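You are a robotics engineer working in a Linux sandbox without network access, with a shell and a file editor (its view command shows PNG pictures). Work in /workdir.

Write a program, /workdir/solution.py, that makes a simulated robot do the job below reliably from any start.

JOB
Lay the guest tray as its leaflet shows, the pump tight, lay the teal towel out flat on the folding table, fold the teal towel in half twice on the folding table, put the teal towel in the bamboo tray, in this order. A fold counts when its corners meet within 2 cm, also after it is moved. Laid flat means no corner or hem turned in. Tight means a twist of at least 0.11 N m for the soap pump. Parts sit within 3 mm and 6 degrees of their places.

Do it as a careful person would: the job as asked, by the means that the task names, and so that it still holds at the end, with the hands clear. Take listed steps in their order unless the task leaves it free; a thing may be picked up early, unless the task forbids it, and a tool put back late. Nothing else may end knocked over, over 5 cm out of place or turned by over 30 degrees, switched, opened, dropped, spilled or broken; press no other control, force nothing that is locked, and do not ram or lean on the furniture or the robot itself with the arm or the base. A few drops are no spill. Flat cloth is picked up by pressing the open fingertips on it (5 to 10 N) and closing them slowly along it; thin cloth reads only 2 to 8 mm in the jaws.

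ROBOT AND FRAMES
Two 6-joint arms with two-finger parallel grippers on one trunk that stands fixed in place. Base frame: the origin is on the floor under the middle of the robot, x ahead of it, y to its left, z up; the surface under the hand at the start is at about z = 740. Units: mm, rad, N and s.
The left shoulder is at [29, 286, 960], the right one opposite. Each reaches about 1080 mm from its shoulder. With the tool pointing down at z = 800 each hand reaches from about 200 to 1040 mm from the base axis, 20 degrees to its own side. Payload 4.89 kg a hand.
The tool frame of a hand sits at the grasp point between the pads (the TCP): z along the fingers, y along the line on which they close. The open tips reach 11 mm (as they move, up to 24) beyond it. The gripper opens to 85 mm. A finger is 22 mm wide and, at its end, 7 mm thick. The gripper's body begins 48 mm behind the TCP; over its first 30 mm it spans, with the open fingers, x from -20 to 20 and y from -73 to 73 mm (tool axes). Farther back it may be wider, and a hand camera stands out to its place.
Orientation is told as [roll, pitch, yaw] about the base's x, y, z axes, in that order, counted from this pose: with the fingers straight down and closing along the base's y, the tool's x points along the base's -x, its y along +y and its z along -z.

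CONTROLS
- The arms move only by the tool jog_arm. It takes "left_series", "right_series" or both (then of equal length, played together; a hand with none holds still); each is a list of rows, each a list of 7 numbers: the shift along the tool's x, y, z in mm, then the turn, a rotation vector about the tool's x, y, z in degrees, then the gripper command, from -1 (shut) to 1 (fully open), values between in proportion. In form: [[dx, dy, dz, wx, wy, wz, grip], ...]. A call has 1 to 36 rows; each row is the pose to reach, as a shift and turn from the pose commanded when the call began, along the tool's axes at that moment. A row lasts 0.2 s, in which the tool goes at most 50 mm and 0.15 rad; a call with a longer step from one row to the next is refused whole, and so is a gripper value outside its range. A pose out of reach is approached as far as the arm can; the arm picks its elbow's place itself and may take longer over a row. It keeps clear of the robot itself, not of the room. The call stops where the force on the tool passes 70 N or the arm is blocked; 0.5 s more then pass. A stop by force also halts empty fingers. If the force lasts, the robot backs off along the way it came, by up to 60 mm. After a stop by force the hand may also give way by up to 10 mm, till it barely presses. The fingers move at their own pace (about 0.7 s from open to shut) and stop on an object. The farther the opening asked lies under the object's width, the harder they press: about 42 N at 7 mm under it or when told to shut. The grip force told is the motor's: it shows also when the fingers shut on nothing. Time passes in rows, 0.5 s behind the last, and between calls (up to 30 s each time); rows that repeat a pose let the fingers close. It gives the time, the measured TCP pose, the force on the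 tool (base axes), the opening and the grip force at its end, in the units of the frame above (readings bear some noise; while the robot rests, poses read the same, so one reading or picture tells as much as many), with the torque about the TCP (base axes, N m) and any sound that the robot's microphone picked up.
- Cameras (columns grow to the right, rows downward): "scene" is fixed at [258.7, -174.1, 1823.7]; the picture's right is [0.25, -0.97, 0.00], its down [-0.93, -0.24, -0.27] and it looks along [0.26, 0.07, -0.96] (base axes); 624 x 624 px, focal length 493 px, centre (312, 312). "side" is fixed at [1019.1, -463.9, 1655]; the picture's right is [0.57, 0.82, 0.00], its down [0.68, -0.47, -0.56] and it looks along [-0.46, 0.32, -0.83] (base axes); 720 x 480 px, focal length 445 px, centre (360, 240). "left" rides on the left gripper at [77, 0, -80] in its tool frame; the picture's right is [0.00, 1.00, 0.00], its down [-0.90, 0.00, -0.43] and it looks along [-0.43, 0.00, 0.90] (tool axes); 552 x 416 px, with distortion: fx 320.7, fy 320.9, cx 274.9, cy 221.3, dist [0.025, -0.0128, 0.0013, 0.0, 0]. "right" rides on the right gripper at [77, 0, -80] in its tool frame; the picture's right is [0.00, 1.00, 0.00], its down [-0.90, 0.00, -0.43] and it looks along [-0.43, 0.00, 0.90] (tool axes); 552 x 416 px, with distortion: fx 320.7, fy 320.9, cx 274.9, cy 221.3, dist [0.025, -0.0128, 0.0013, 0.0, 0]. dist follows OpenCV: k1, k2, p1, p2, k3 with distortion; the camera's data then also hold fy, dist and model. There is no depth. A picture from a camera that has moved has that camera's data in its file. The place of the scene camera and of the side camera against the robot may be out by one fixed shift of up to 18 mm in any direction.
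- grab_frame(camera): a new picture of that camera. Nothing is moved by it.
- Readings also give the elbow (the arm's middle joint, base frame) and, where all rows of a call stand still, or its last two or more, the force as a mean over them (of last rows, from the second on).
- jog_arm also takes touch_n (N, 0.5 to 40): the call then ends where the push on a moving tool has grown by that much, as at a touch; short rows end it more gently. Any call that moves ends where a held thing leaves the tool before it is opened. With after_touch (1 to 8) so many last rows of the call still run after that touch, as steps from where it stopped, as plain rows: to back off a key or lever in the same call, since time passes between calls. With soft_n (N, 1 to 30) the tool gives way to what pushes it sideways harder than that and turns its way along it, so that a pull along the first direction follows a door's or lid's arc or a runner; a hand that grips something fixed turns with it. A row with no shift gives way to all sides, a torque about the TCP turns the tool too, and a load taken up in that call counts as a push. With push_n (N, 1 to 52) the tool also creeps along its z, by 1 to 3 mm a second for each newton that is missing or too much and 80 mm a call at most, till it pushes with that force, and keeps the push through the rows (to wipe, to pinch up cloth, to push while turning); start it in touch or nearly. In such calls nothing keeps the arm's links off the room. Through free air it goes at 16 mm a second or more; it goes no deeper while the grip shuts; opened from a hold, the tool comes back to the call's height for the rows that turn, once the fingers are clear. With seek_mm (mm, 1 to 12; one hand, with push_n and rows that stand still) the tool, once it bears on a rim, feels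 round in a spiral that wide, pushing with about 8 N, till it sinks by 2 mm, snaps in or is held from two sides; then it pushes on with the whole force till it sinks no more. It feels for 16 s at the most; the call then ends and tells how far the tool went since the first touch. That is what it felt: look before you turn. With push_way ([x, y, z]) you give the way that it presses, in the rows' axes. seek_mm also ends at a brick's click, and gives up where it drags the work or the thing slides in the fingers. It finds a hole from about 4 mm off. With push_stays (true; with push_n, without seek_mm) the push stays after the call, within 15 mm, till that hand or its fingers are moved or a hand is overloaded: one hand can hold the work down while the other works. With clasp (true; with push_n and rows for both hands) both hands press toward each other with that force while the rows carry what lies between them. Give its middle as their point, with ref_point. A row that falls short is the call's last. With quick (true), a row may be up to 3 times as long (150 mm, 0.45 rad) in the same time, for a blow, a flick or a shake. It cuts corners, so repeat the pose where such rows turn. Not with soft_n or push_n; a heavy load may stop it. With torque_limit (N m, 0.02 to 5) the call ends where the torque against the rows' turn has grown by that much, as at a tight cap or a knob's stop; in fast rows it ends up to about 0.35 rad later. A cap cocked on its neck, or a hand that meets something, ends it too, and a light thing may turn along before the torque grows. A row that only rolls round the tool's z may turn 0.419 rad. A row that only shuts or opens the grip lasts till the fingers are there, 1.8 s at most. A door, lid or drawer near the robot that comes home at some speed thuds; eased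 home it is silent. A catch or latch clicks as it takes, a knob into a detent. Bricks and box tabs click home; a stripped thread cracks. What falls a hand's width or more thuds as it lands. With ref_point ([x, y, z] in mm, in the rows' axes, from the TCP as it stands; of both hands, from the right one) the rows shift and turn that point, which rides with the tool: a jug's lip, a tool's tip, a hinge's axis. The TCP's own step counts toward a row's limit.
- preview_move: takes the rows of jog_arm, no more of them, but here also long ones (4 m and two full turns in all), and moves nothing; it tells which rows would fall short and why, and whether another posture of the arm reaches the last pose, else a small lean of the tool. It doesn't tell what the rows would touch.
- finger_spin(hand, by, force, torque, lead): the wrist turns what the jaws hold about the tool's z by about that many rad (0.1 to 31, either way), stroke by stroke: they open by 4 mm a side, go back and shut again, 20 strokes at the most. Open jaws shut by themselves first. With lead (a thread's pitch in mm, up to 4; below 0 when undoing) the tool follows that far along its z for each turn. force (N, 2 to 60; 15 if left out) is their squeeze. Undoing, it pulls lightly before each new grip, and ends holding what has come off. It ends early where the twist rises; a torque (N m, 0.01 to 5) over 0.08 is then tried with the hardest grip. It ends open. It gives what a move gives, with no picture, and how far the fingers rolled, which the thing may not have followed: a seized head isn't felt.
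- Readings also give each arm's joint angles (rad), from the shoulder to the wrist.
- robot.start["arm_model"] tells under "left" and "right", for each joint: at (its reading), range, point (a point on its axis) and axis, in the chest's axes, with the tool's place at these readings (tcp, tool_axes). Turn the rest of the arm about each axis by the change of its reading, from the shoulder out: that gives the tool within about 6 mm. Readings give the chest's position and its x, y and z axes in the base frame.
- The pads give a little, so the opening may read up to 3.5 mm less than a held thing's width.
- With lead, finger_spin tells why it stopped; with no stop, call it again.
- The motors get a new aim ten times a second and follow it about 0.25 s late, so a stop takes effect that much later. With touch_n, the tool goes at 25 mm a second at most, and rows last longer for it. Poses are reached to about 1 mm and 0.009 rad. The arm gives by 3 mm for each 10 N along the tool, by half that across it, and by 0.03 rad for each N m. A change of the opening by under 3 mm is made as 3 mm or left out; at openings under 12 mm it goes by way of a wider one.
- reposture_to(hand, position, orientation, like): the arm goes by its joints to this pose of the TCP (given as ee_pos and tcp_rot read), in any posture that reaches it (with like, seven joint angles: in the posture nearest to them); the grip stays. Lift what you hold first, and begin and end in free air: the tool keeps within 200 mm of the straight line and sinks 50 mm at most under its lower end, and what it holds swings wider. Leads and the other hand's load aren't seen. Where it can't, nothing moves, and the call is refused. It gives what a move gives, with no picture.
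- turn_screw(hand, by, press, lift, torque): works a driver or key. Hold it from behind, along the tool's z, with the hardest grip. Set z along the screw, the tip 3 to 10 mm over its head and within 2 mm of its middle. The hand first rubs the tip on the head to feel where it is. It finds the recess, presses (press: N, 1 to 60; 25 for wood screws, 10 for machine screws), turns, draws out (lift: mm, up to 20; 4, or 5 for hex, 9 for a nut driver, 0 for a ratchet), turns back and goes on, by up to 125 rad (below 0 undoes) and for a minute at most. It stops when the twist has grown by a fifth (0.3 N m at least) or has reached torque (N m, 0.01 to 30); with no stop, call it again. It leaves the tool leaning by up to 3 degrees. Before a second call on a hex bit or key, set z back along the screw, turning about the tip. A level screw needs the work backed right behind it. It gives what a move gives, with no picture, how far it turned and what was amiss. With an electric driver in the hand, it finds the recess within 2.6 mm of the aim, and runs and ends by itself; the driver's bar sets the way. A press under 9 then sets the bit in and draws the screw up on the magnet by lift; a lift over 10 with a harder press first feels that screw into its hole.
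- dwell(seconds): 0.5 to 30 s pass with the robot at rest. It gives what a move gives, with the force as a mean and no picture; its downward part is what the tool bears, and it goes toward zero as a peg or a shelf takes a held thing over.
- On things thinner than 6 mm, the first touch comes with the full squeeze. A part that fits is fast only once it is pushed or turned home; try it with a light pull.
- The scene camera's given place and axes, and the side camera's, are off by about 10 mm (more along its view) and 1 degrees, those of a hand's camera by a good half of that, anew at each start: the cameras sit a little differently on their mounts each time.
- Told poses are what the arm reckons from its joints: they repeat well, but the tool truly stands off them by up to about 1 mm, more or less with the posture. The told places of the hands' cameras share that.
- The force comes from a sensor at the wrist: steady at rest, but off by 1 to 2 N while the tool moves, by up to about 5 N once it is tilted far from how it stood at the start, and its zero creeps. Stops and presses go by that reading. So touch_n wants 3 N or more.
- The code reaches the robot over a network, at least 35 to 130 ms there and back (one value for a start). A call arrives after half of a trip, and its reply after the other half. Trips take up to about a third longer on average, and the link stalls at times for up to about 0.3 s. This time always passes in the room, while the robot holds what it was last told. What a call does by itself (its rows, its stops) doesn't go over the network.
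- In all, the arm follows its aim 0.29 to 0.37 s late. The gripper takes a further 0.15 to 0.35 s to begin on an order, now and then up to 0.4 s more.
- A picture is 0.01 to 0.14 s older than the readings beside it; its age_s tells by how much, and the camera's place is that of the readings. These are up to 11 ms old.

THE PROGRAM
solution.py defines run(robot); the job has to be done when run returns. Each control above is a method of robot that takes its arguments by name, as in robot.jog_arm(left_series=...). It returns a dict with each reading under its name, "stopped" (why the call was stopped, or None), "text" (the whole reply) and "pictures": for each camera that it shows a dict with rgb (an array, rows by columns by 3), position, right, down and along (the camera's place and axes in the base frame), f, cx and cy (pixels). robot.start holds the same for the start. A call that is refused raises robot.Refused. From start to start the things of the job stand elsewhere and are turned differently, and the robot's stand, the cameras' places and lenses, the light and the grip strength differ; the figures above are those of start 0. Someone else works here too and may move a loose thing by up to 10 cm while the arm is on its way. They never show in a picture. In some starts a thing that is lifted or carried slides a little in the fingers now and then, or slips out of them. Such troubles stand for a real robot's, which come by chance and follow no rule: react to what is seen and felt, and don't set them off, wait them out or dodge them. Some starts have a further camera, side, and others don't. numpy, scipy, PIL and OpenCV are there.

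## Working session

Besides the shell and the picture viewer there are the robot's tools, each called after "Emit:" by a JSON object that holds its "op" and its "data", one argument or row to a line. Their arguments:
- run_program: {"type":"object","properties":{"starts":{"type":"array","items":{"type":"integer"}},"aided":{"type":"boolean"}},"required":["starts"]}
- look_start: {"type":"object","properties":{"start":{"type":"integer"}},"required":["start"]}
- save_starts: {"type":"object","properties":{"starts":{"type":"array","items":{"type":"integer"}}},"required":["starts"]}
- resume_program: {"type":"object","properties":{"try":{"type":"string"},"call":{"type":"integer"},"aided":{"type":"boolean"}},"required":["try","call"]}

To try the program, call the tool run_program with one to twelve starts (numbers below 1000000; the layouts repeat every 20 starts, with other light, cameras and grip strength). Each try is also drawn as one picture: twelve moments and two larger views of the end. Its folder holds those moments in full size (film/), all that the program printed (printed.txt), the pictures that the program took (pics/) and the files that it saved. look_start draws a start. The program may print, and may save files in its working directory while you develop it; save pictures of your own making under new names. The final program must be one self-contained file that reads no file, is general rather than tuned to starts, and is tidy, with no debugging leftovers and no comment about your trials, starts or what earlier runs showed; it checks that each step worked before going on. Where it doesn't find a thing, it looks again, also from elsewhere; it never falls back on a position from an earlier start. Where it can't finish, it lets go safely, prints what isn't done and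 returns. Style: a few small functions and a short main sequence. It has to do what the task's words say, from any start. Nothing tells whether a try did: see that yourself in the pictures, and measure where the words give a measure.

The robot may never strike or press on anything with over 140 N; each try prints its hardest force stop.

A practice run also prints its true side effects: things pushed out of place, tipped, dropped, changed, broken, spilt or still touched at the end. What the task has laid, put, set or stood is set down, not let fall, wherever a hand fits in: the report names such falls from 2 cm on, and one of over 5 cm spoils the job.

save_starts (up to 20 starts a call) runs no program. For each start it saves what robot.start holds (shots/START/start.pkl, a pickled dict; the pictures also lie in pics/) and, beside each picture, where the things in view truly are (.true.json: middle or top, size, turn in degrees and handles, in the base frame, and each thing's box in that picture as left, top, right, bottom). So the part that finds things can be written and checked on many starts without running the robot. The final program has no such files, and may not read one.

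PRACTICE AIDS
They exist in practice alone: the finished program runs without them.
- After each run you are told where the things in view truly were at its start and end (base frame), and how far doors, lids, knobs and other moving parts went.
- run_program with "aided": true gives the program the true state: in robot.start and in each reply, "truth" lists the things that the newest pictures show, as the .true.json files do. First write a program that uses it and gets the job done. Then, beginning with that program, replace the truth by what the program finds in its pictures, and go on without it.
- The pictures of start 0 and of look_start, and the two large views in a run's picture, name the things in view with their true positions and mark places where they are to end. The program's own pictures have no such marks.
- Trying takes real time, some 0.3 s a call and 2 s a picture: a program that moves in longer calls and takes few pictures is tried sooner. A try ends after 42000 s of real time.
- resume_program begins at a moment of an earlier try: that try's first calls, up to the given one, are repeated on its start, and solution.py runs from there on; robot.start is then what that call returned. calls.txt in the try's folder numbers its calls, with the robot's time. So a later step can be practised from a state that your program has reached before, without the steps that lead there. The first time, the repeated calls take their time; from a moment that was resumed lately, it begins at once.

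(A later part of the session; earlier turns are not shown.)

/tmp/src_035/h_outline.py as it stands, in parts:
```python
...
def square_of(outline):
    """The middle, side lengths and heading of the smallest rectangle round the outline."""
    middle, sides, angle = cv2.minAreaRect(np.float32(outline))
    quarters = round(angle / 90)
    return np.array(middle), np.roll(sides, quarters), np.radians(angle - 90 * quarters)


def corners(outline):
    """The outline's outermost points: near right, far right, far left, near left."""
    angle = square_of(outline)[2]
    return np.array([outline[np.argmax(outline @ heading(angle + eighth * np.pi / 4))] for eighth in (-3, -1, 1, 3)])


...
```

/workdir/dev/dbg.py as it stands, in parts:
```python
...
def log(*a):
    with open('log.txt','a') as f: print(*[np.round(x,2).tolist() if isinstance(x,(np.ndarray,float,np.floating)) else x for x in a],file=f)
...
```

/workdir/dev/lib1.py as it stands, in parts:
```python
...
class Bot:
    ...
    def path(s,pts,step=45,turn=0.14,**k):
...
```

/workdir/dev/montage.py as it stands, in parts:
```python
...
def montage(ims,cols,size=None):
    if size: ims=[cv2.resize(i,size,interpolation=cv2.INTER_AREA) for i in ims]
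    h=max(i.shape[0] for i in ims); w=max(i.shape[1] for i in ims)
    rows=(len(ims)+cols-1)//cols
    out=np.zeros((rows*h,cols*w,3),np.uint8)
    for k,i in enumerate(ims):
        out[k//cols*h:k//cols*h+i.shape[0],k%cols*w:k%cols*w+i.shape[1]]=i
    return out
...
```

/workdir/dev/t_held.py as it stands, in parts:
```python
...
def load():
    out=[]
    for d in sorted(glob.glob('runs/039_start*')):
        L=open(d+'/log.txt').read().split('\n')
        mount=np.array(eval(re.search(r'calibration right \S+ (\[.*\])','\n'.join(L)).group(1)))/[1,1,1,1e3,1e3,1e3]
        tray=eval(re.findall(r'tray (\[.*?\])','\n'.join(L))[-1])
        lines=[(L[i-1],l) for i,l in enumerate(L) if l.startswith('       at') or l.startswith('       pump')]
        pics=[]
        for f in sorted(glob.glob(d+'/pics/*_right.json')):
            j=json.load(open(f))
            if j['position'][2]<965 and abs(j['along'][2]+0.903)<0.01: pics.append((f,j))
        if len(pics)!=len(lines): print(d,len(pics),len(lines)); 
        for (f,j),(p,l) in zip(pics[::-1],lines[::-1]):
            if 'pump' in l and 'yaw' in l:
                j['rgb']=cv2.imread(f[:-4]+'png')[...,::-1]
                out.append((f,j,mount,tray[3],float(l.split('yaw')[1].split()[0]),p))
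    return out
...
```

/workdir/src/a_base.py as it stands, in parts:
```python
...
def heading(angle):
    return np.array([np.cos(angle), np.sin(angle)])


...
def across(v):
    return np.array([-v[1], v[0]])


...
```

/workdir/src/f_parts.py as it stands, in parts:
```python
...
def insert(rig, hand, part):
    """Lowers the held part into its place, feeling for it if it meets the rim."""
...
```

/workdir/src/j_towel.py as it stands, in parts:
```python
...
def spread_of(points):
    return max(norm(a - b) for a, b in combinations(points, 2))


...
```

View /workdir/view/a.png

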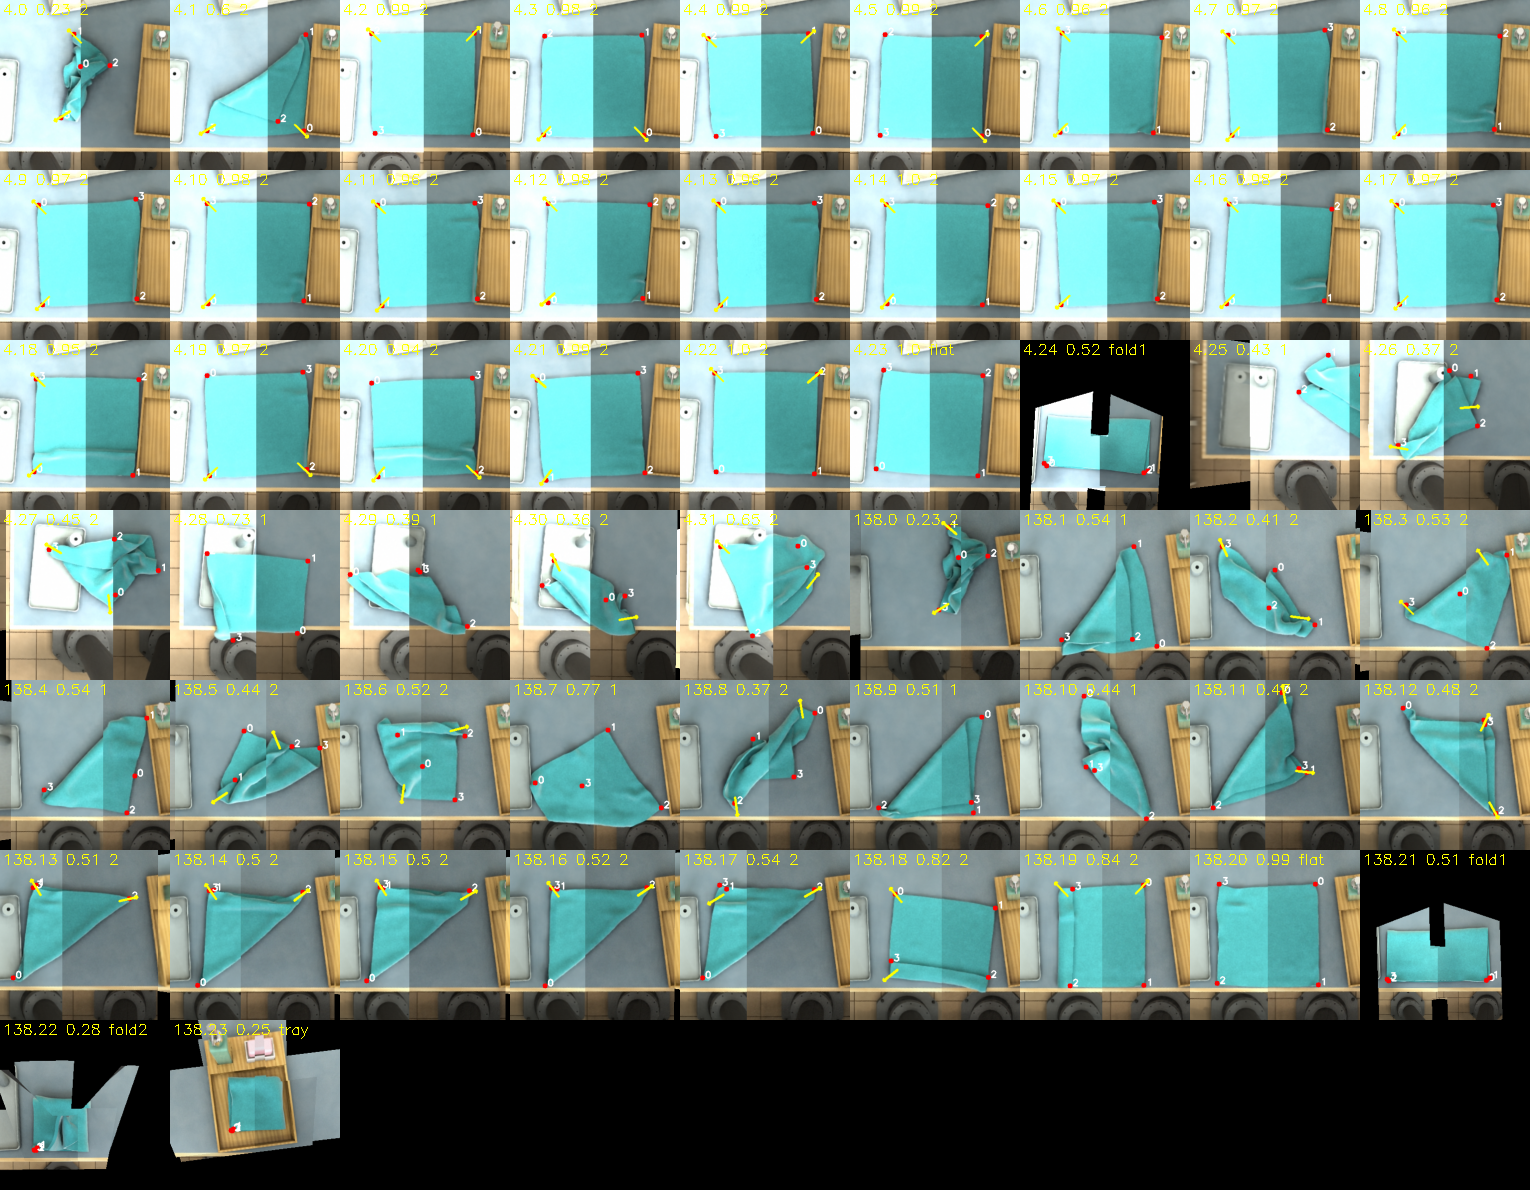

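```bash
cd /workdir; cat > dev/folds.py <<'EOF'
import pickle,glob,sys,cv2,numpy as np
exec(''.join(open(f).read() for f in sorted(glob.glob('/workdir/src/*.py'))))
np.set_printoptions(precision=0,suppress=True,linewidth=200)
F=[]
for run in sys.argv[1:]:
  for d in sorted(glob.glob(f'/workdir/runs/{run}_start*'),key=lambda s:int(s.split('start')[1])):
    s=d.split('start')[1]
    try: D=pickle.load(open(d+'/data.pkl','rb'))
    except FileNotFoundError: continue
    for k,e in enumerate(D):
        c=np.array(e['tw']['own_corners'],float)
        if e['act']=='flat':
            ends=corners(e['outline']); order=[np.argmin(norm(c[:,:2]-p,axis=1)) for p in ends]; c0=c[order]; o=order
            ang=square_of(e['outline'])[2]; R=np.array([heading(ang),across(heading(ang))]); line=None
            F.append(dict(s=s,k=k,c0=c0,R=R,ends=ends,outline=e['outline'],top=e['tw']['top_z'],par=(order[1]-order[0])%4,first=order[0],run=run))
        if e['act']=='fold1': F[-1].update(c1=c[o],lower=e['lower'],upper=e['upper'])
        if e['act']=='fold2': F[-1].update(c2=c[o],pile=e['pile'])
        if e['act']=='tray': F[-1].update(c3=c[o])
pickle.dump(F,open('/tmp/folds.pkl','wb'))
f2=lambda v:'(%3.0f %3.0f)'%tuple(v)
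for f in F:
    if 'c1' not in f: continue
    R=f['R']; c0,c1=f['c0'][:,:2],f['c1'][:,:2]
    t='%4s.%-2d o%d%d z%s R%s L%s movedR%s L%s'%(f['s'],f['k'],f['first'],f['par'],''.join('%d'%min(9,(z-740)//2) for z in f['c0'][:,2]),f2(R@(c1[1]-c1[0])),f2(R@(c1[2]-c1[3])),f2(R@(c1[0]-c0[0])),f2(R@(c1[3]-c0[3])))
    if 'c2' in f:
        c2=f['c2'][:,:2]; t+=' | 2:%s 3:%s 4:%s sp %2.0f z %d %d'%(f2(R@(c2[2]-c2[3])),f2(R@(c2[1]-c2[3])),f2(R@(c2[0]-c2[3])),spread_of(c2),f['c2'][1,2],f['c2'][0,2])
    print(t)
EOF
python3 dev/folds.py 035 043
```

```text
  60.3  o01 z4412 R(  0  18) L(  9   4) movedR( 14   3) L( 16   2)
  60.7  o33 z1111 R( -8   7) L( -0   9) movedR( 13  -6) L(  6  -2) | 2:( -2   8) 3:( -3  11) 4:(  3  -2) sp 14 z 755 772
  61.2  o31 z1161 R( -3  11) L( -1   4) movedR( 17  -7) L(  6  -7) | 2:( -2   3) 3:( -1   2) 4:( -0  -5) sp  8 z 754 766
  62.3  o31 z2231 R(-19  17) L(  1   8) movedR( 17  -5) L(  8   2)
  62.14 o23 z1513 R( -9  10) L(  2  14) movedR( 14  -5) L(  8   1) | 2:(  1  13) 3:( -0   5) 4:( 14  -3) sp 21 z 758 767
  62.19 o03 z1312 R(-10  18) L(  9   8) movedR( 20  -3) L(  9  -5)
  62.23 o23 z1111 R( -1   7) L(  1  13) movedR( 14  -6) L( 10   5) | 2:( -1  12) 3:(  2   8) 4:(  6   1) sp 13 z 754 765
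  63.3  o01 z3112 R(-22  12) L( -3   8) movedR( 16  -2) L( 11  -3)
  63.12 o21 z1121 R(  2   8) L( 12   6) movedR( 12  -3) L(  7   6) | 2:( 12   6) 3:( 13  22) 4:(  6  13) sp 26 z 749 764
  63.17 o31 z1111 R( -5   9) L(  1  11) movedR( 11  -5) L( 11   5) | 2:(  1  11) 3:(  5  13) 4:(  7   3) sp 14 z 760 767
  65.3  o01 z3134 R(-17  12) L(-17   4) movedR( 15   1) L( 14   1)
  65.16 o23 z1521 R(  1   6) L(-12  -2) movedR( 18  -3) L(  9  -3) | 2:(-13  -3) 3:( -2  17) 4:( -5  -1) sp 23 z 759 764
  65.22 o31 z5111 R( -9   9) L( -1   8) movedR(  5   2) L( 16   9) | 2:( -1   8) 3:(  2  10) 4:(  7   6) sp 10 z 758 763
  67.3  o31 z3134 R(-10  10) L( -1   6) movedR( 19  -4) L(  2  -4) | 2:( -1   6) 3:( -1   4) 4:(  6  -0) sp  9 z 756 763
  68.4  o31 z4131 R(-22  12) L(  5  15) movedR( 11  -5) L( 14   6)
  68.8  o11 z1141 R(-10   8) L( -1  11) movedR( 14  -4) L( 11   5) | 2:( -1  10) 3:( -0   7) 4:(  6  -5) sp 16 z 754 771
  69.3  o01 z1313 R(  5   4) L(  1   9) movedR( 13  -4) L(  9   4) | 2:( -0   8) 3:(  3  27) 4:( -0  12) sp 27 z 752 763
  69.9  o01 z1215 R(  2   6) L(  1   9) movedR( 15  -6) L(  5  -0) | 2:( -1   8) 3:(  2  24) 4:( -2   7) sp 24 z 755 765
  69.18 o01 z1115 R( -0  10) L(  3  11) movedR( 13   0) L( 15   7) | 2:(  4   8) 3:(  1   7) 4:(  2  -7) sp 15 z 754 768
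  70.3  o31 z3111 R( -3   7) L( -9  10) movedR(  8   3) L( 17  13) | 2:( -9  10) 3:( -3  13) 4:( -3   1) sp 14 z 757 763
  70.8  o21 z1311 R(  2   2) L(  3   8) movedR(  7  -1) L( 12   9) | 2:(  2   8) 3:(  7  25) 4:(  4  10) sp 26 z 755 761
  70.14 o03 z2145 R( -4   3) L(  0   7) movedR( 15  -5) L(  7   2) | 2:(  0   7) 3:( -2  15) 4:(  1   2) sp 15 z 751 763
  70.20 o31 z4111 R(-21  16) L(  4   5) movedR( 18  -3) L( 10  -3)
  70.25 o11 z1141 R( -7  13) L(  5   8) movedR( 13  -1) L( 11  -1) | 2:(  1   8) 3:(  3   8) 4:(  8   0) sp 11 z 757 774
  73.3  o31 z1131 R( -9  18) L(  4   9) movedR( 16   1) L( 11   1) | 2:(  1  10) 3:(  3   8) 4:( 13  11) sp 17 z 758 763
  77.6  o21 z1111 R(  3   2) L( -3   7) movedR( 10  -3) L( 12   8) | 2:( -5   7) 3:(  4  26) 4:(  2  13) sp 26 z 747 764
  77.11 o33 z1271 R(-21  16) L(  3   7) movedR( 15  -0) L( 15  -0)
  77.16 o03 z2141 R( -2   7) L( -2   4) movedR( 13   4) L( 14   3) | 2:( -3   4) 3:( -1  19) 4:(  1   8) sp 19 z 746 761
  77.24 o31 z1121 R( -7   4) L( -2   8) movedR( 18  -4) L( 13   3) | 2:( -1   8) 3:( -1   6) 4:(  5  -5) sp 14 z 755 767
   4.23 o11 z1111 R( -8  11) L(  7   7) movedR( 16   1) L( 10  -0)
 138.20 o13 z3114 R( -7  11) L(  5   4) movedR( 21  -5) L(  7  -5) | 2:(  0   4) 3:(  1   6) 4:(  8  -4) sp 12 z 757 770
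 172.2  o31 z3231 R(-13  11) L(  5   3) movedR( 16  -4) L( 10  -3)
 172.6  o01 z5114 R(  9   3) L(  1   8) movedR( 18  -9) L(  8   0) | 2:(  0   5) 3:(  4   9) 4:( -6 -11) sp 22 z 758 758
 172.18 o31 z3411 R( -2   7) L( -4   6) movedR( 18  -3) L(  7   2) | 2:( -5   5) 3:(  2  16) 4:(  3   3) sp 16 z 758 763
 186.3  o01 z3131 R( -2   9) L(-14   2) movedR( 19  -8) L(  6  -6) | 2:(-14   2) 3:(-10   7) 4:( -7  -9) sp 16 z 750 765
 191.2  o31 z2431 R( -9   8) L(-11  -2) movedR( 23  -8) L( 12  -1) | 2:(-10  -1) 3:( -3  11) 4:(  5  -3) sp 16 z 758 762
 193.9  o21 z1111 R(-27   3) L( -8   0) movedR( 25  -8) L( 15  -2)
 193.14 o13 z1122 R(-11  10) L(  6   4) movedR( 22  -4) L( 10  -5) | 2:(  4   4) 3:(  6   6) 4:( 17  -3) sp 17 z 760 770
 193.20 o21 z1523 R( -2   6) L(  5   8) movedR( 11 -10) L(  4  -1) | 2:(  2   5) 3:(  6  29) 4:(  3  16) sp 29 z 755 761
 193.25 o21 z3434 R( 11  -0) L( -5  -5) movedR( 16  -5) L(  9  -1) | 2:( -7  -5) 3:(  6   5) 4:( -9 -16) sp 26 z 757 761
 193.41 o23 z1111 R(  6   8) L(  2   5) movedR( 11  -2) L( 14   3) | 2:(  1   6) 3:( 10  21) 4:(  8   8) sp 23 z 750 766
 193.48 o23 z1111 R(  6   6) L(  0   8) movedR( 15  -6) L( 14   5) | 2:( -1   7) 3:(  5   5) 4:(  9 -12) sp 21 z 756 769
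 193.54 o23 z1121 R(-16   9) L( -9  -2) movedR( 20  -4) L( 17  -4) | 2:( -9  -2) 3:(-15  15) 4:(  6   9) sp 22 z 749 762
 193.60 o13 z1111 R(  3   4) L(  3   9) movedR( 17  -3) L( 11   4) | 2:(  0   9) 3:(  5   7) 4:( -1  -7) sp 16 z 756 768
 194.4  o11 z1111 R( -7   8) L( -4   1) movedR( 21  -5) L(  9  -4) | 2:( -5   1) 3:(  1  -1) 4:( -2 -26) sp 27 z 758 764
 194.9  o11 z1111 R( -1   3) L( -5   8) movedR( 10  -3) L( 10   6)
 194.15 o33 z1462 R( -6  10) L(-10   4) movedR( 17  -1) L( 16  -2) | 2:( -9   2) 3:( -5  -3) 4:( -4 -13) sp 16 z 761 768
 195.2  o01 z3213 R(  6   6) L( -2   7) movedR( 18 -11) L(  3  -1) | 2:( -3   7) 3:(  1   8) 4:( -4  -9) sp 17 z 758 762
 197.4  o31 z1114 R(-14  17) L(  0   8) movedR( 14   3) L( 12   3)
 197.7  o11 z1111 R(-16  15) L(  8  18) movedR(  9  -5) L( 10   4)
 197.12 o01 z1123 R( 13  11) L(  0   4) movedR(  4   6) L( 11   4)
 197.16 o23 z1111 R(  6  13) L(  2   6) movedR(  6   5) L( 13   5) | 2:( -0   6) 3:( 13  11) 4:(  6  -2) sp 17 z 755 763
 197.22 o13 z1211 R( -3  10) L( 11  12) movedR( 10  -6) L( 10   3)
 197.26 o13 z5111 R(-23  12) L(-18   5) movedR( 16   1) L( 21   1)
 197.33 o21 z1111 R(  6   4) L(  3   8) movedR( 15  -8) L( 10   4) | 2:(  0   8) 3:(  4  21) 4:(  1   7) sp 21 z 750 763
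 197.39 o21 z1511 R( -6   6) L( -1   1) movedR(  9   2) L( 10   1) | 2:( -3   0) 3:(  3  22) 4:(  9   9) sp 23 z 743 765
 197.49 o13 z1111 R( -0  12) L( 12  12) movedR( 10   0) L(  8   5)
 197.55 o23 z1111 R( -4  11) L(  4  17) movedR( 18 -10) L(  0   0) | 2:(  1  16) 3:(  1  15) 4:(  6   4) sp 16 z 754 767
 198.2  o31 z2344 R(-13  14) L(  2   9) movedR( 16   5) L( 22   6)
 198.5  o11 z2333 R( -1   8) L( -0  15) movedR(  7   5) L( 16   8) | 2:( -1  14) 3:(  2  10) 4:(  2  -5) sp 19 z 755 766
 198.15 o03 z1111 R( -6  10) L(  1  14) movedR( 19  -8) L( 13   2) | 2:(  1  12) 3:(  0  12) 4:(  5  -1) sp 14 z 753 767
 199.2  o01 z3125 R(  3  -0) L(-15   5) movedR(  8   4) L( 15  11)
 199.12 o03 z1115 R(-20  14) L(-10  12) movedR( 17  -2) L( 16   8)
 199.16 o23 z1111 R(-11  12) L( -9  12) movedR( 12   1) L( 16   9) | 2:(-10  11) 3:( -9   9) 4:(  3  -0) sp 17 z 754 764
```

```bash
cd /workdir; cat > dev/folds2.py <<'EOF'
import pickle,glob,sys,cv2,re,numpy as np
sys.path.insert(0,'dev'); from montage import montage
exec(''.join(open(f).read() for f in sorted(glob.glob('/workdir/src/*.py'))))
F=pickle.load(open('/tmp/folds.pkl','rb')); cache={}
for f in F:
    d=f"runs/{f['run']}_start{f['s']}"
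    if d not in cache: cache={d:(pickle.load(open(d+'/data.pkl','rb')),open(d+'/log.txt').read().split('\n'))}
    D,L=cache[d]
    def pinch_before(t):
        l=[x for x in L if ' pinched ' in x and float(x.split()[0])<t][-1]
        return [float(v) for v in re.findall(r'[\d.]+',l.split('pinched')[1].replace('float64',''))]
    if 'c1' in f: f['p1']=pinch_before(D[f['k']+1]['t'])
    if 'c2' in f:
        e=D[f['k']+2]; f['p2']=pinch_before(e['t']); f['fly2']=e['views'][0][4]; f['after2']=e['views'][1][4]
pickle.dump(F,open('/tmp/folds.pkl','wb'))
G=sorted([f for f in F if 'c2' in f],key=lambda f:(f['R']@(f['c2'][0,:2]-f['c2'][3,:2]))[1])
ims=[]
for f in G:
    y=(f['R']@(f['c2'][0,:2]-f['c2'][3,:2]))[1]; r=f['R']@(f['c1'][1,:2]-f['c1'][0,:2])
    im=cv2.resize(f['fly2'][190:416,126:426,::-1],(170,128),interpolation=cv2.INTER_AREA)
    cv2.putText(im,'%.0f o%d w%.1f %.0f,%.0f'%(y,f['first']%2,f['p2'][1],*r),(2,12),0,0.42,(0,0,255),1); ims.append(im)
cv2.imwrite('view/a.png',montage(ims,9))
EOF
python3 dev/folds2.py
```

```text
Traceback (most recent call last):
  File "/workdir/dev/folds2.py", line 12, in <module>
    if 'c1' in f: f['p1']=pinch_before(D[f['k']+1]['t'])
                          ~~~~~~~~~~~~^^^^^^^^^^^^^^^^^^
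  File "/workdir/dev/folds2.py", line 11, in pinch_before
    return [float(v) for v in re.findall(r'[\d.]+',l.split('pinched')[1].replace('float64',''))]
            ~~~~~^^^
ValueError: could not convert string to float: '.'
```

View /workdir/view/a.png

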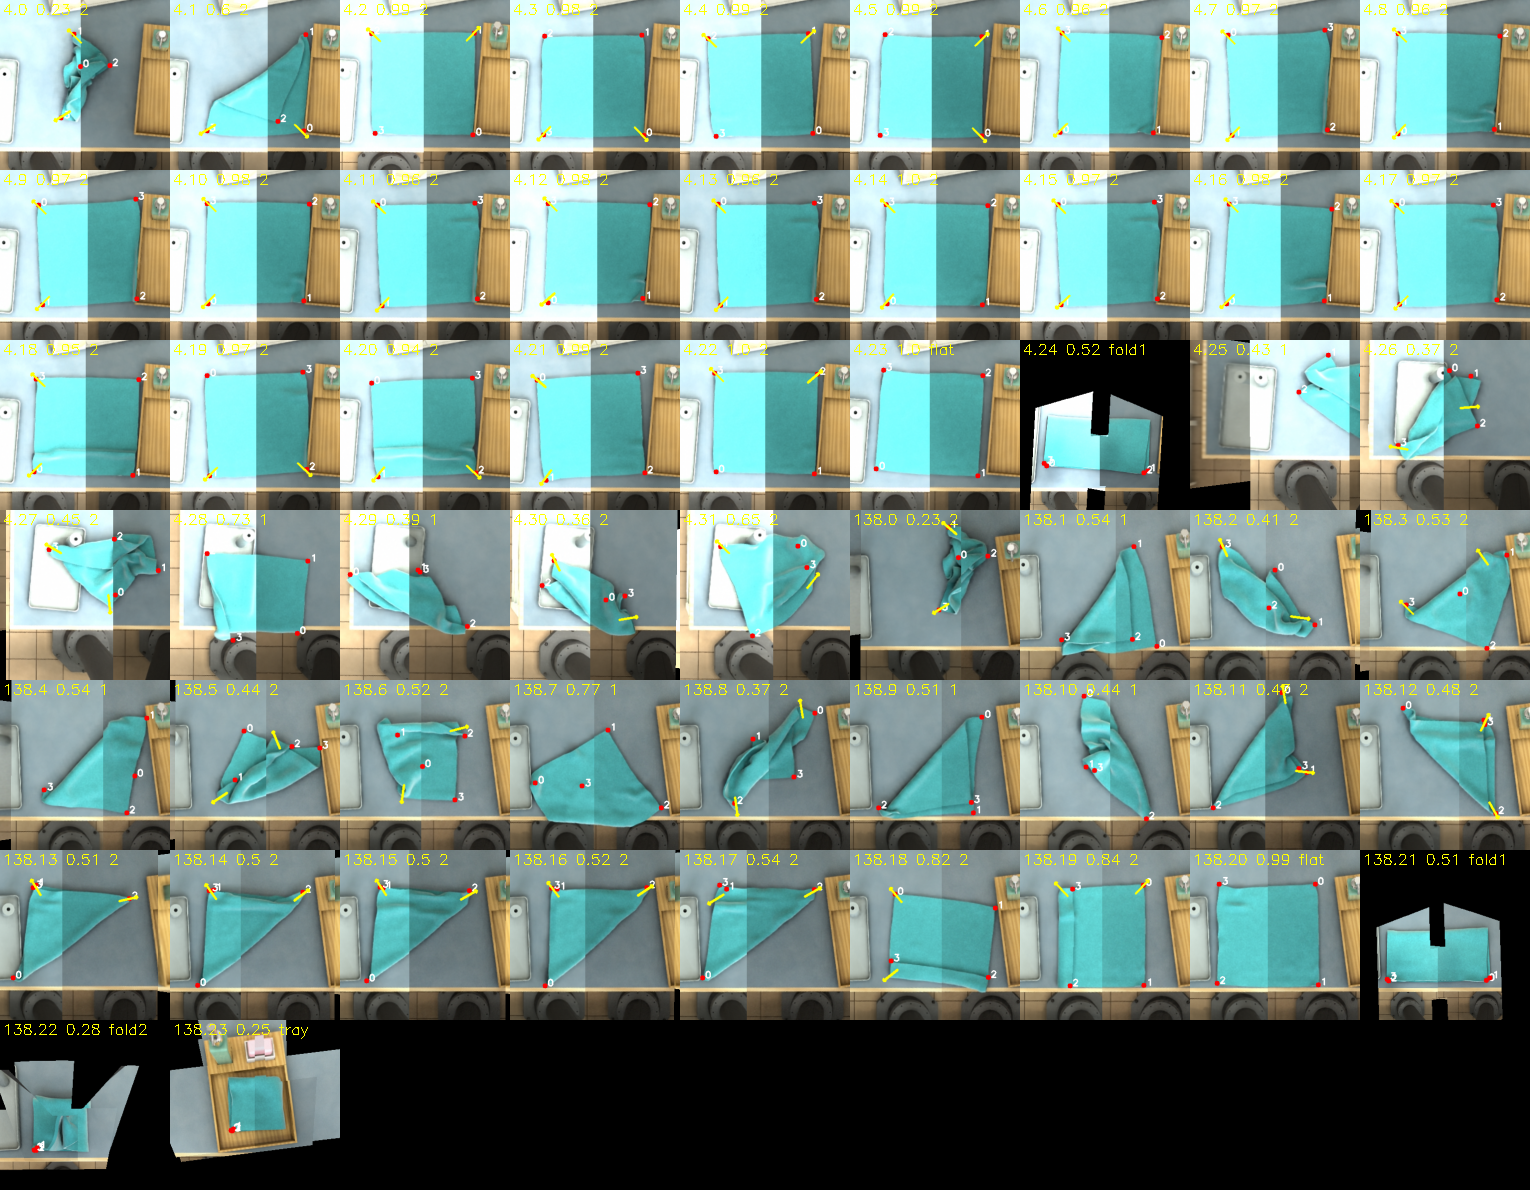

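```bash
cd /workdir; wc -l src/*.py; ls dev; cat dev/build.sh; cat src/z_main.py src/a_base.py src/d_rig.py
```

```text
   63 src/a_base.py
   49 src/b_view.py
  132 src/c_fit.py
  150 src/c_pump.py
   42 src/c_table.py
  170 src/d_rig.py
  105 src/e_survey.py
  142 src/f_parts.py
  259 src/g_pump.py
  117 src/h_outline.py
  135 src/i_cloth.py
  158 src/j_towel.py
   35 src/z_main.py
 1557 total
build.sh
colors.py
crop.py
dbg.py
ds.py
e1.py
e10.py
e11.py
e2.py
e3.py
e4.py
e5.py
e6.py
e7.py
e8.py
e9.py
ed.py
fa.py
fb.py
fc.py
fd.py
fe.py
ff.py
ff2.py
fg.py
fh.py
fi.py
final.py
fj.py
fk.py
fl.py
folds.py
folds2.py
full.py
lib0.py
lib1.py
lint.py
logs.sh
montage.py
plot.py
pumps.py
rec.py
show.sh
t_cal.py
t_corner.py
t_det.py
t_det2.py
t_det3.py
t_f1.py
t_held.py
t_held2.py
t_held3.py
t_held4.py
t_lay.py
t_map.py
t_pd.py
t_pocket.py
t_pump.py
t_pump2.py
t_pv.py
t_shape.py
t_spout.py
t_tr.py
t_v.py
t_v2.py
truth_table.py
tw.py
#!/bin/bash
# no argument: final program; "full": all sources plus aids; else: sources without main, aids and the files
cd /workdir
if [ "$1" = full ]; then cat src/*.py dev/dbg.py dev/rec.py dev/full.py "${@:2}" > solution.py
elif [ -n "$1" ]; then cat $(ls src/*.py | grep -v z_main) dev/dbg.py "$@" > solution.py
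else python3 dev/final.py > solution.py; fi
python3 -c "import ast;ast.parse(open('/workdir/solution.py').read())"


# ---------------------------------------------------------------- the job

def attempt(rig, tries, recover, step, *arguments):
    """Repeats a step until it has worked, freeing the hands after each trouble; tells whether it did."""
    for _ in range(tries):
        try:
            step(rig, *arguments)
            return True
        except Exception as trouble:
            note("trouble", step.__name__, repr(trouble), __import__("traceback").format_exc() if not isinstance(trouble, Trouble) else "")
            print("Trouble:", trouble)
            with suppress(Trouble, rig.robot.Refused):
                recover(rig)
    return False


def run(robot):
    rig = Rig(robot)
    ways = [(carrier,), (carrier,), (carrier, True), (nearer_hand,), (carrier, False, 20), (nearer_hand, True, 20)]
    limits = np.linspace(16.5, 19.5, 14)
    steps = [("finding the things", 3, free_hands, survey),
             ("the bottle in its pocket", 8, free_hands, lay_part, BOTTLE_PART, cycle(ways)),
             ("the pump tight on the bottle", 8, free_hands, mount_pump),
             ("the dish in its pocket", 8, free_hands, lay_part, DISH_PART, cycle(ways)),
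             ("the soap in the dish", 8, free_hands, lay_part, SOAP_PART, cycle(ways)),
             ("the towel folded and in the tray", len(limits), put_down_towel, fold_and_stow, iter(limits))]
    while steps and attempt(rig, *steps[0][1:]):
        note("done", steps[0][0])
        steps.pop(0)
    with suppress(Trouble, robot.Refused):
        for hand in HANDS:
            rig.park(hand)
    print("Not done: " + "; ".join(step[0] for step in steps) if steps else "The job is done.")
"""Lays the guest tray, flattens and folds the teal towel, and puts it in the bamboo tray."""
from collections import namedtuple
from contextlib import suppress
from itertools import combinations, cycle, product

import cv2
import numpy as np
from numpy.linalg import norm
from scipy import ndimage
from scipy.optimize import least_squares
from scipy.spatial.transform import Rotation

HANDS = ("left", "right")
TABLE = 740.0
UP = np.array([0.0, 0.0, 1.0])


class Trouble(Exception):
    """A step did not work."""


# ---------------------------------------------------------------- geometry

def unit(v):
    return np.asarray(v, float) / max(norm(v), 1e-9)


def at(xy, z):
    return np.array([xy[0], xy[1], z], float)


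def heading(angle):
    return np.array([np.cos(angle), np.sin(angle)])


def bearing(v):
    return np.arctan2(v[1], v[0])


def across(v):
    return np.array([-v[1], v[0]])


def wrap(angle, period=2 * np.pi, near=0.0):
    return (angle - near + period / 2) % period - period / 2 + near


def turn(vector):
    return Rotation.from_rotvec(vector).as_matrix()


def tool_axes(yaw=0.0, pitch=0.0, roll=0.0):
    return Rotation.from_euler("xyz", [roll, pitch, yaw]).as_matrix() @ np.diag([-1.0, 1.0, -1.0])


def axes_of(pose):
    """A pose is x, y, z of a thing's foot, its yaw and, if it leans, its pitch and roll."""
    return Rotation.from_euler("ZYX", [*pose[3:], 0, 0][:3]).as_matrix()


def placed(points, pose):
    """Points of a thing's own frame in the base frame."""
    return np.asarray(points, float) @ axes_of(pose).T + pose[:3]


# ---------------------------------------------------------------- the arms

CAMERA = np.array([77.0, 0.0, -80.0])
SIDE = {"left": 1, "right": -1}
OTHER = {"left": "right", "right": "left"}
SHOULDER = {hand: np.array([60.0, 420.0 * SIDE[hand]]) for hand in HANDS}
PARK = {hand: np.array([600.0, 550.0 * SIDE[hand], 1250.0]) for hand in HANDS}
CLEAR = TABLE + 190


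def spare_reach(hand, point):
    """How much farther out than point the hand reaches with the tool pointing down."""
    return 925 - (point[..., 2] - TABLE) ** 2 / 1400 - norm(point[..., :2] - SHOULDER[hand], axis=-1)


def nearer_hand(point):
    return "left" if point[1] > 0 else "right"


def swing(hand, point):
    """The tool's yaw at point when the wrist is in the middle of its range."""
    way = point[:2] - SHOULDER[hand]
    return bearing(way) + SIDE[hand] * np.arcsin(min(140 / norm(way), 1))


def tip_reach(opening):
    """How far the fingertips stand beyond the TCP at this opening."""
    return 24 - 13 * (opening / 85) ** 2.2


def split_axes(axes, near):
    """Tool axes as a lean (rotation vector about x and y) and a yaw close to near."""
    normal = np.cross(-UP, axes[:, 2])
    lean = unit(normal) * np.arctan2(norm(normal), -axes[2, 2])
    return np.r_[lean[:2], wrap(bearing(-turn(-lean) @ axes[:, 0]), near=near)]


def view_pose(target, distance, yaw=0.0, lean=0.0):
    """The tool pose from which the camera sees target above the fingers."""
    axes = tool_axes(yaw, lean)
    return target - axes @ (distance * unit([-0.2, 0, 0.98]) + CAMERA), axes


class Rig:
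    """The robot, its latest readings and what it has found out about its cameras and the table."""

    def __init__(self, robot):
        self.robot, self.state = robot, robot.start
        self.opening = {hand: 85.0 for hand in HANDS}
        self.mount = {hand: np.zeros(6) for hand in HANDS}
        self.places, self.dazzled, self.load = {}, [], None
        self.bare, self.free, self.spot = None, np.inf, None

    def jog(self, **arguments):
        """Tells whether the move ended at a touch that was asked for; any other stop is trouble."""
        self.state = self.robot.jog_arm(**arguments)
        stopped = self.state["stopped"]
        if stopped and ("left the tool" in stopped or not {"touch_n", "torque_limit", "seek_mm"} & set(arguments)):
            raise Trouble(stopped)
        return bool(stopped)

    def steps(self, hand, steps, **options):
        """Plays shifts and turns given in the tool's own axes."""
        return self.jog(**{hand + "_series": [[*step, self.opening[hand] / 42.5 - 1] for step in steps]}, **options)

    def position(self, hand):
        return np.array(self.state[hand + "_ee_pos"], float)

    def axes(self, hand):
        return tool_axes(*self.state[hand + "_tcp_rot"][::-1])

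    def yaw(self, hand):
        """The tool's yaw as the joints give it, not wrapped round."""
        joints = self.state[hand + "_joint angles"]
        return SIDE[hand] * (joints[6] - joints[0])

    def width(self, hand):
        return self.state[hand + "_gripper_width"]

    def force(self, hand):
        return np.array(self.state[hand + "_wrist_force"], float)

    def twisting(self, hand):
        return self.state[hand + "_ft_torque"][2]

    def look(self, hand):
        picture = self.robot.grab_frame(camera=hand)["pictures"][hand]
        return View(picture, self.mount[hand], shut=self.width(hand) < 40)

    def plan(self, stages, pace):
        """Poses in small steps through stages, each a dict of hand: (position, axes); None keeps a value."""
        hands = list(stages[0])
        now = np.array([np.r_[self.position(hand), split_axes(self.axes(hand), self.yaw(hand))] for hand in hands])
        steps = []
        for stage in stages:
            goal = now.copy()
            for row, hand in zip(goal, hands):
                position, axes = stage[hand]
                row[:3] = row[:3] if position is None else position
                row[3:] = row[3:] if axes is None else split_axes(axes, swing(hand, row))
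                row[5] = np.clip(row[5], swing(hand, row) - 3, swing(hand, row) + 3)
            way = goal - now
            count = max(norm(way[:, :3], axis=1).max() / pace, norm(way[:, 3:], axis=1).max() / 0.11, 1)
            steps += list(np.linspace(now, goal, int(np.ceil(count)) + 1)[1:])
            now = goal
        return {hand: [(s[k, :3], turn(at(s[k, 3:], 0)) @ tool_axes(s[k, 5])) for s in steps]
                for k, hand in enumerate(hands)}

    def rows(self, hand, poses):
        position, axes = self.position(hand), self.axes(hand)
        return [[*(p - position) @ axes, *Rotation.from_matrix(axes.T @ a).as_rotvec(degrees=True),
                 self.opening[hand] / 42.5 - 1] for p, a in poses]

    def follow(self, *stages, pace=45, **options):
        """Moves through the stages; tells whether a touch ended the move."""
        plan = self.plan(stages, pace)
        return any(self.jog(**{hand + "_series": self.rows(hand, plan[hand][first:first + 36]) for hand in plan}, **options)
                   for first in range(0, len(next(iter(plan.values()))), 36))

    def move(self, hand, position=None, axes=None, **options):
        return self.follow({hand: (position, axes)}, **options)

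    def shift(self, hand, way, **options):
        return self.move(hand, self.position(hand) + way, **options)

    def settle(self, hand, position, axes, depth=0.0):
        """Works off the error of the point at this depth along the tool."""
        for _ in range(5):
            now, frame = self.position(hand), self.axes(hand)
            miss = position - now + depth * (axes - frame)[:, 2]
            twist = Rotation.from_matrix(frame.T @ axes).as_rotvec()[2]
            if norm(miss) > 15:
                raise Trouble("the arm does not get there")
            if norm(miss[:2]) < 0.35 and abs(miss[2]) < 1 and abs(twist) < 0.006:
                break
            self.move(hand, now + 0.6 * miss, frame @ turn(UP * 0.6 * twist))

    def grip(self, hand, opening, **options):
        self.opening[hand] = opening
        self.steps(hand, np.zeros((1, 6)), **options)
        return self.width(hand)

    def fly(self, hand, position, axes):
        """Goes up, across and down to a pose."""
        now = self.position(hand)
        high = max(min(now[2], position[2]), CLEAR)
        self.follow({hand: (at(now, max(now[2], high)), None)},
                    {hand: (at(position, max(position[2], high)), axes)}, {hand: (position, axes)})

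    def park(self, hand):
        if norm(self.position(hand) - PARK[hand]) > 20:
            self.fly(hand, PARK[hand], tool_axes())

    def travel(self, hand, position, axes):
        self.park(OTHER[hand])
        self.fly(hand, position, axes)

    def glance(self, hand, target, distance, yaw=0.0, lean=0.0):
        """A picture of target from this hand, or from the other if this one's are overexposed; far things are seen aslant."""
        position, axes = view_pose(target, distance, yaw, lean)
        if self.dazzled == [hand] and spare_reach(OTHER[hand], position) > -260:
            hand = OTHER[hand]
        back = at(unit(SHOULDER[hand] - position[:2]), 0) * max(0, 10 + 250 * lean - spare_reach(hand, position))
        camera = position + axes @ CAMERA
        axes = turn(np.cross(unit(target - camera), unit(target - camera - back))) @ axes
        self.opening[hand] = 85
        self.travel(hand, camera + back - axes @ CAMERA, axes)
        return self.look(hand)
```

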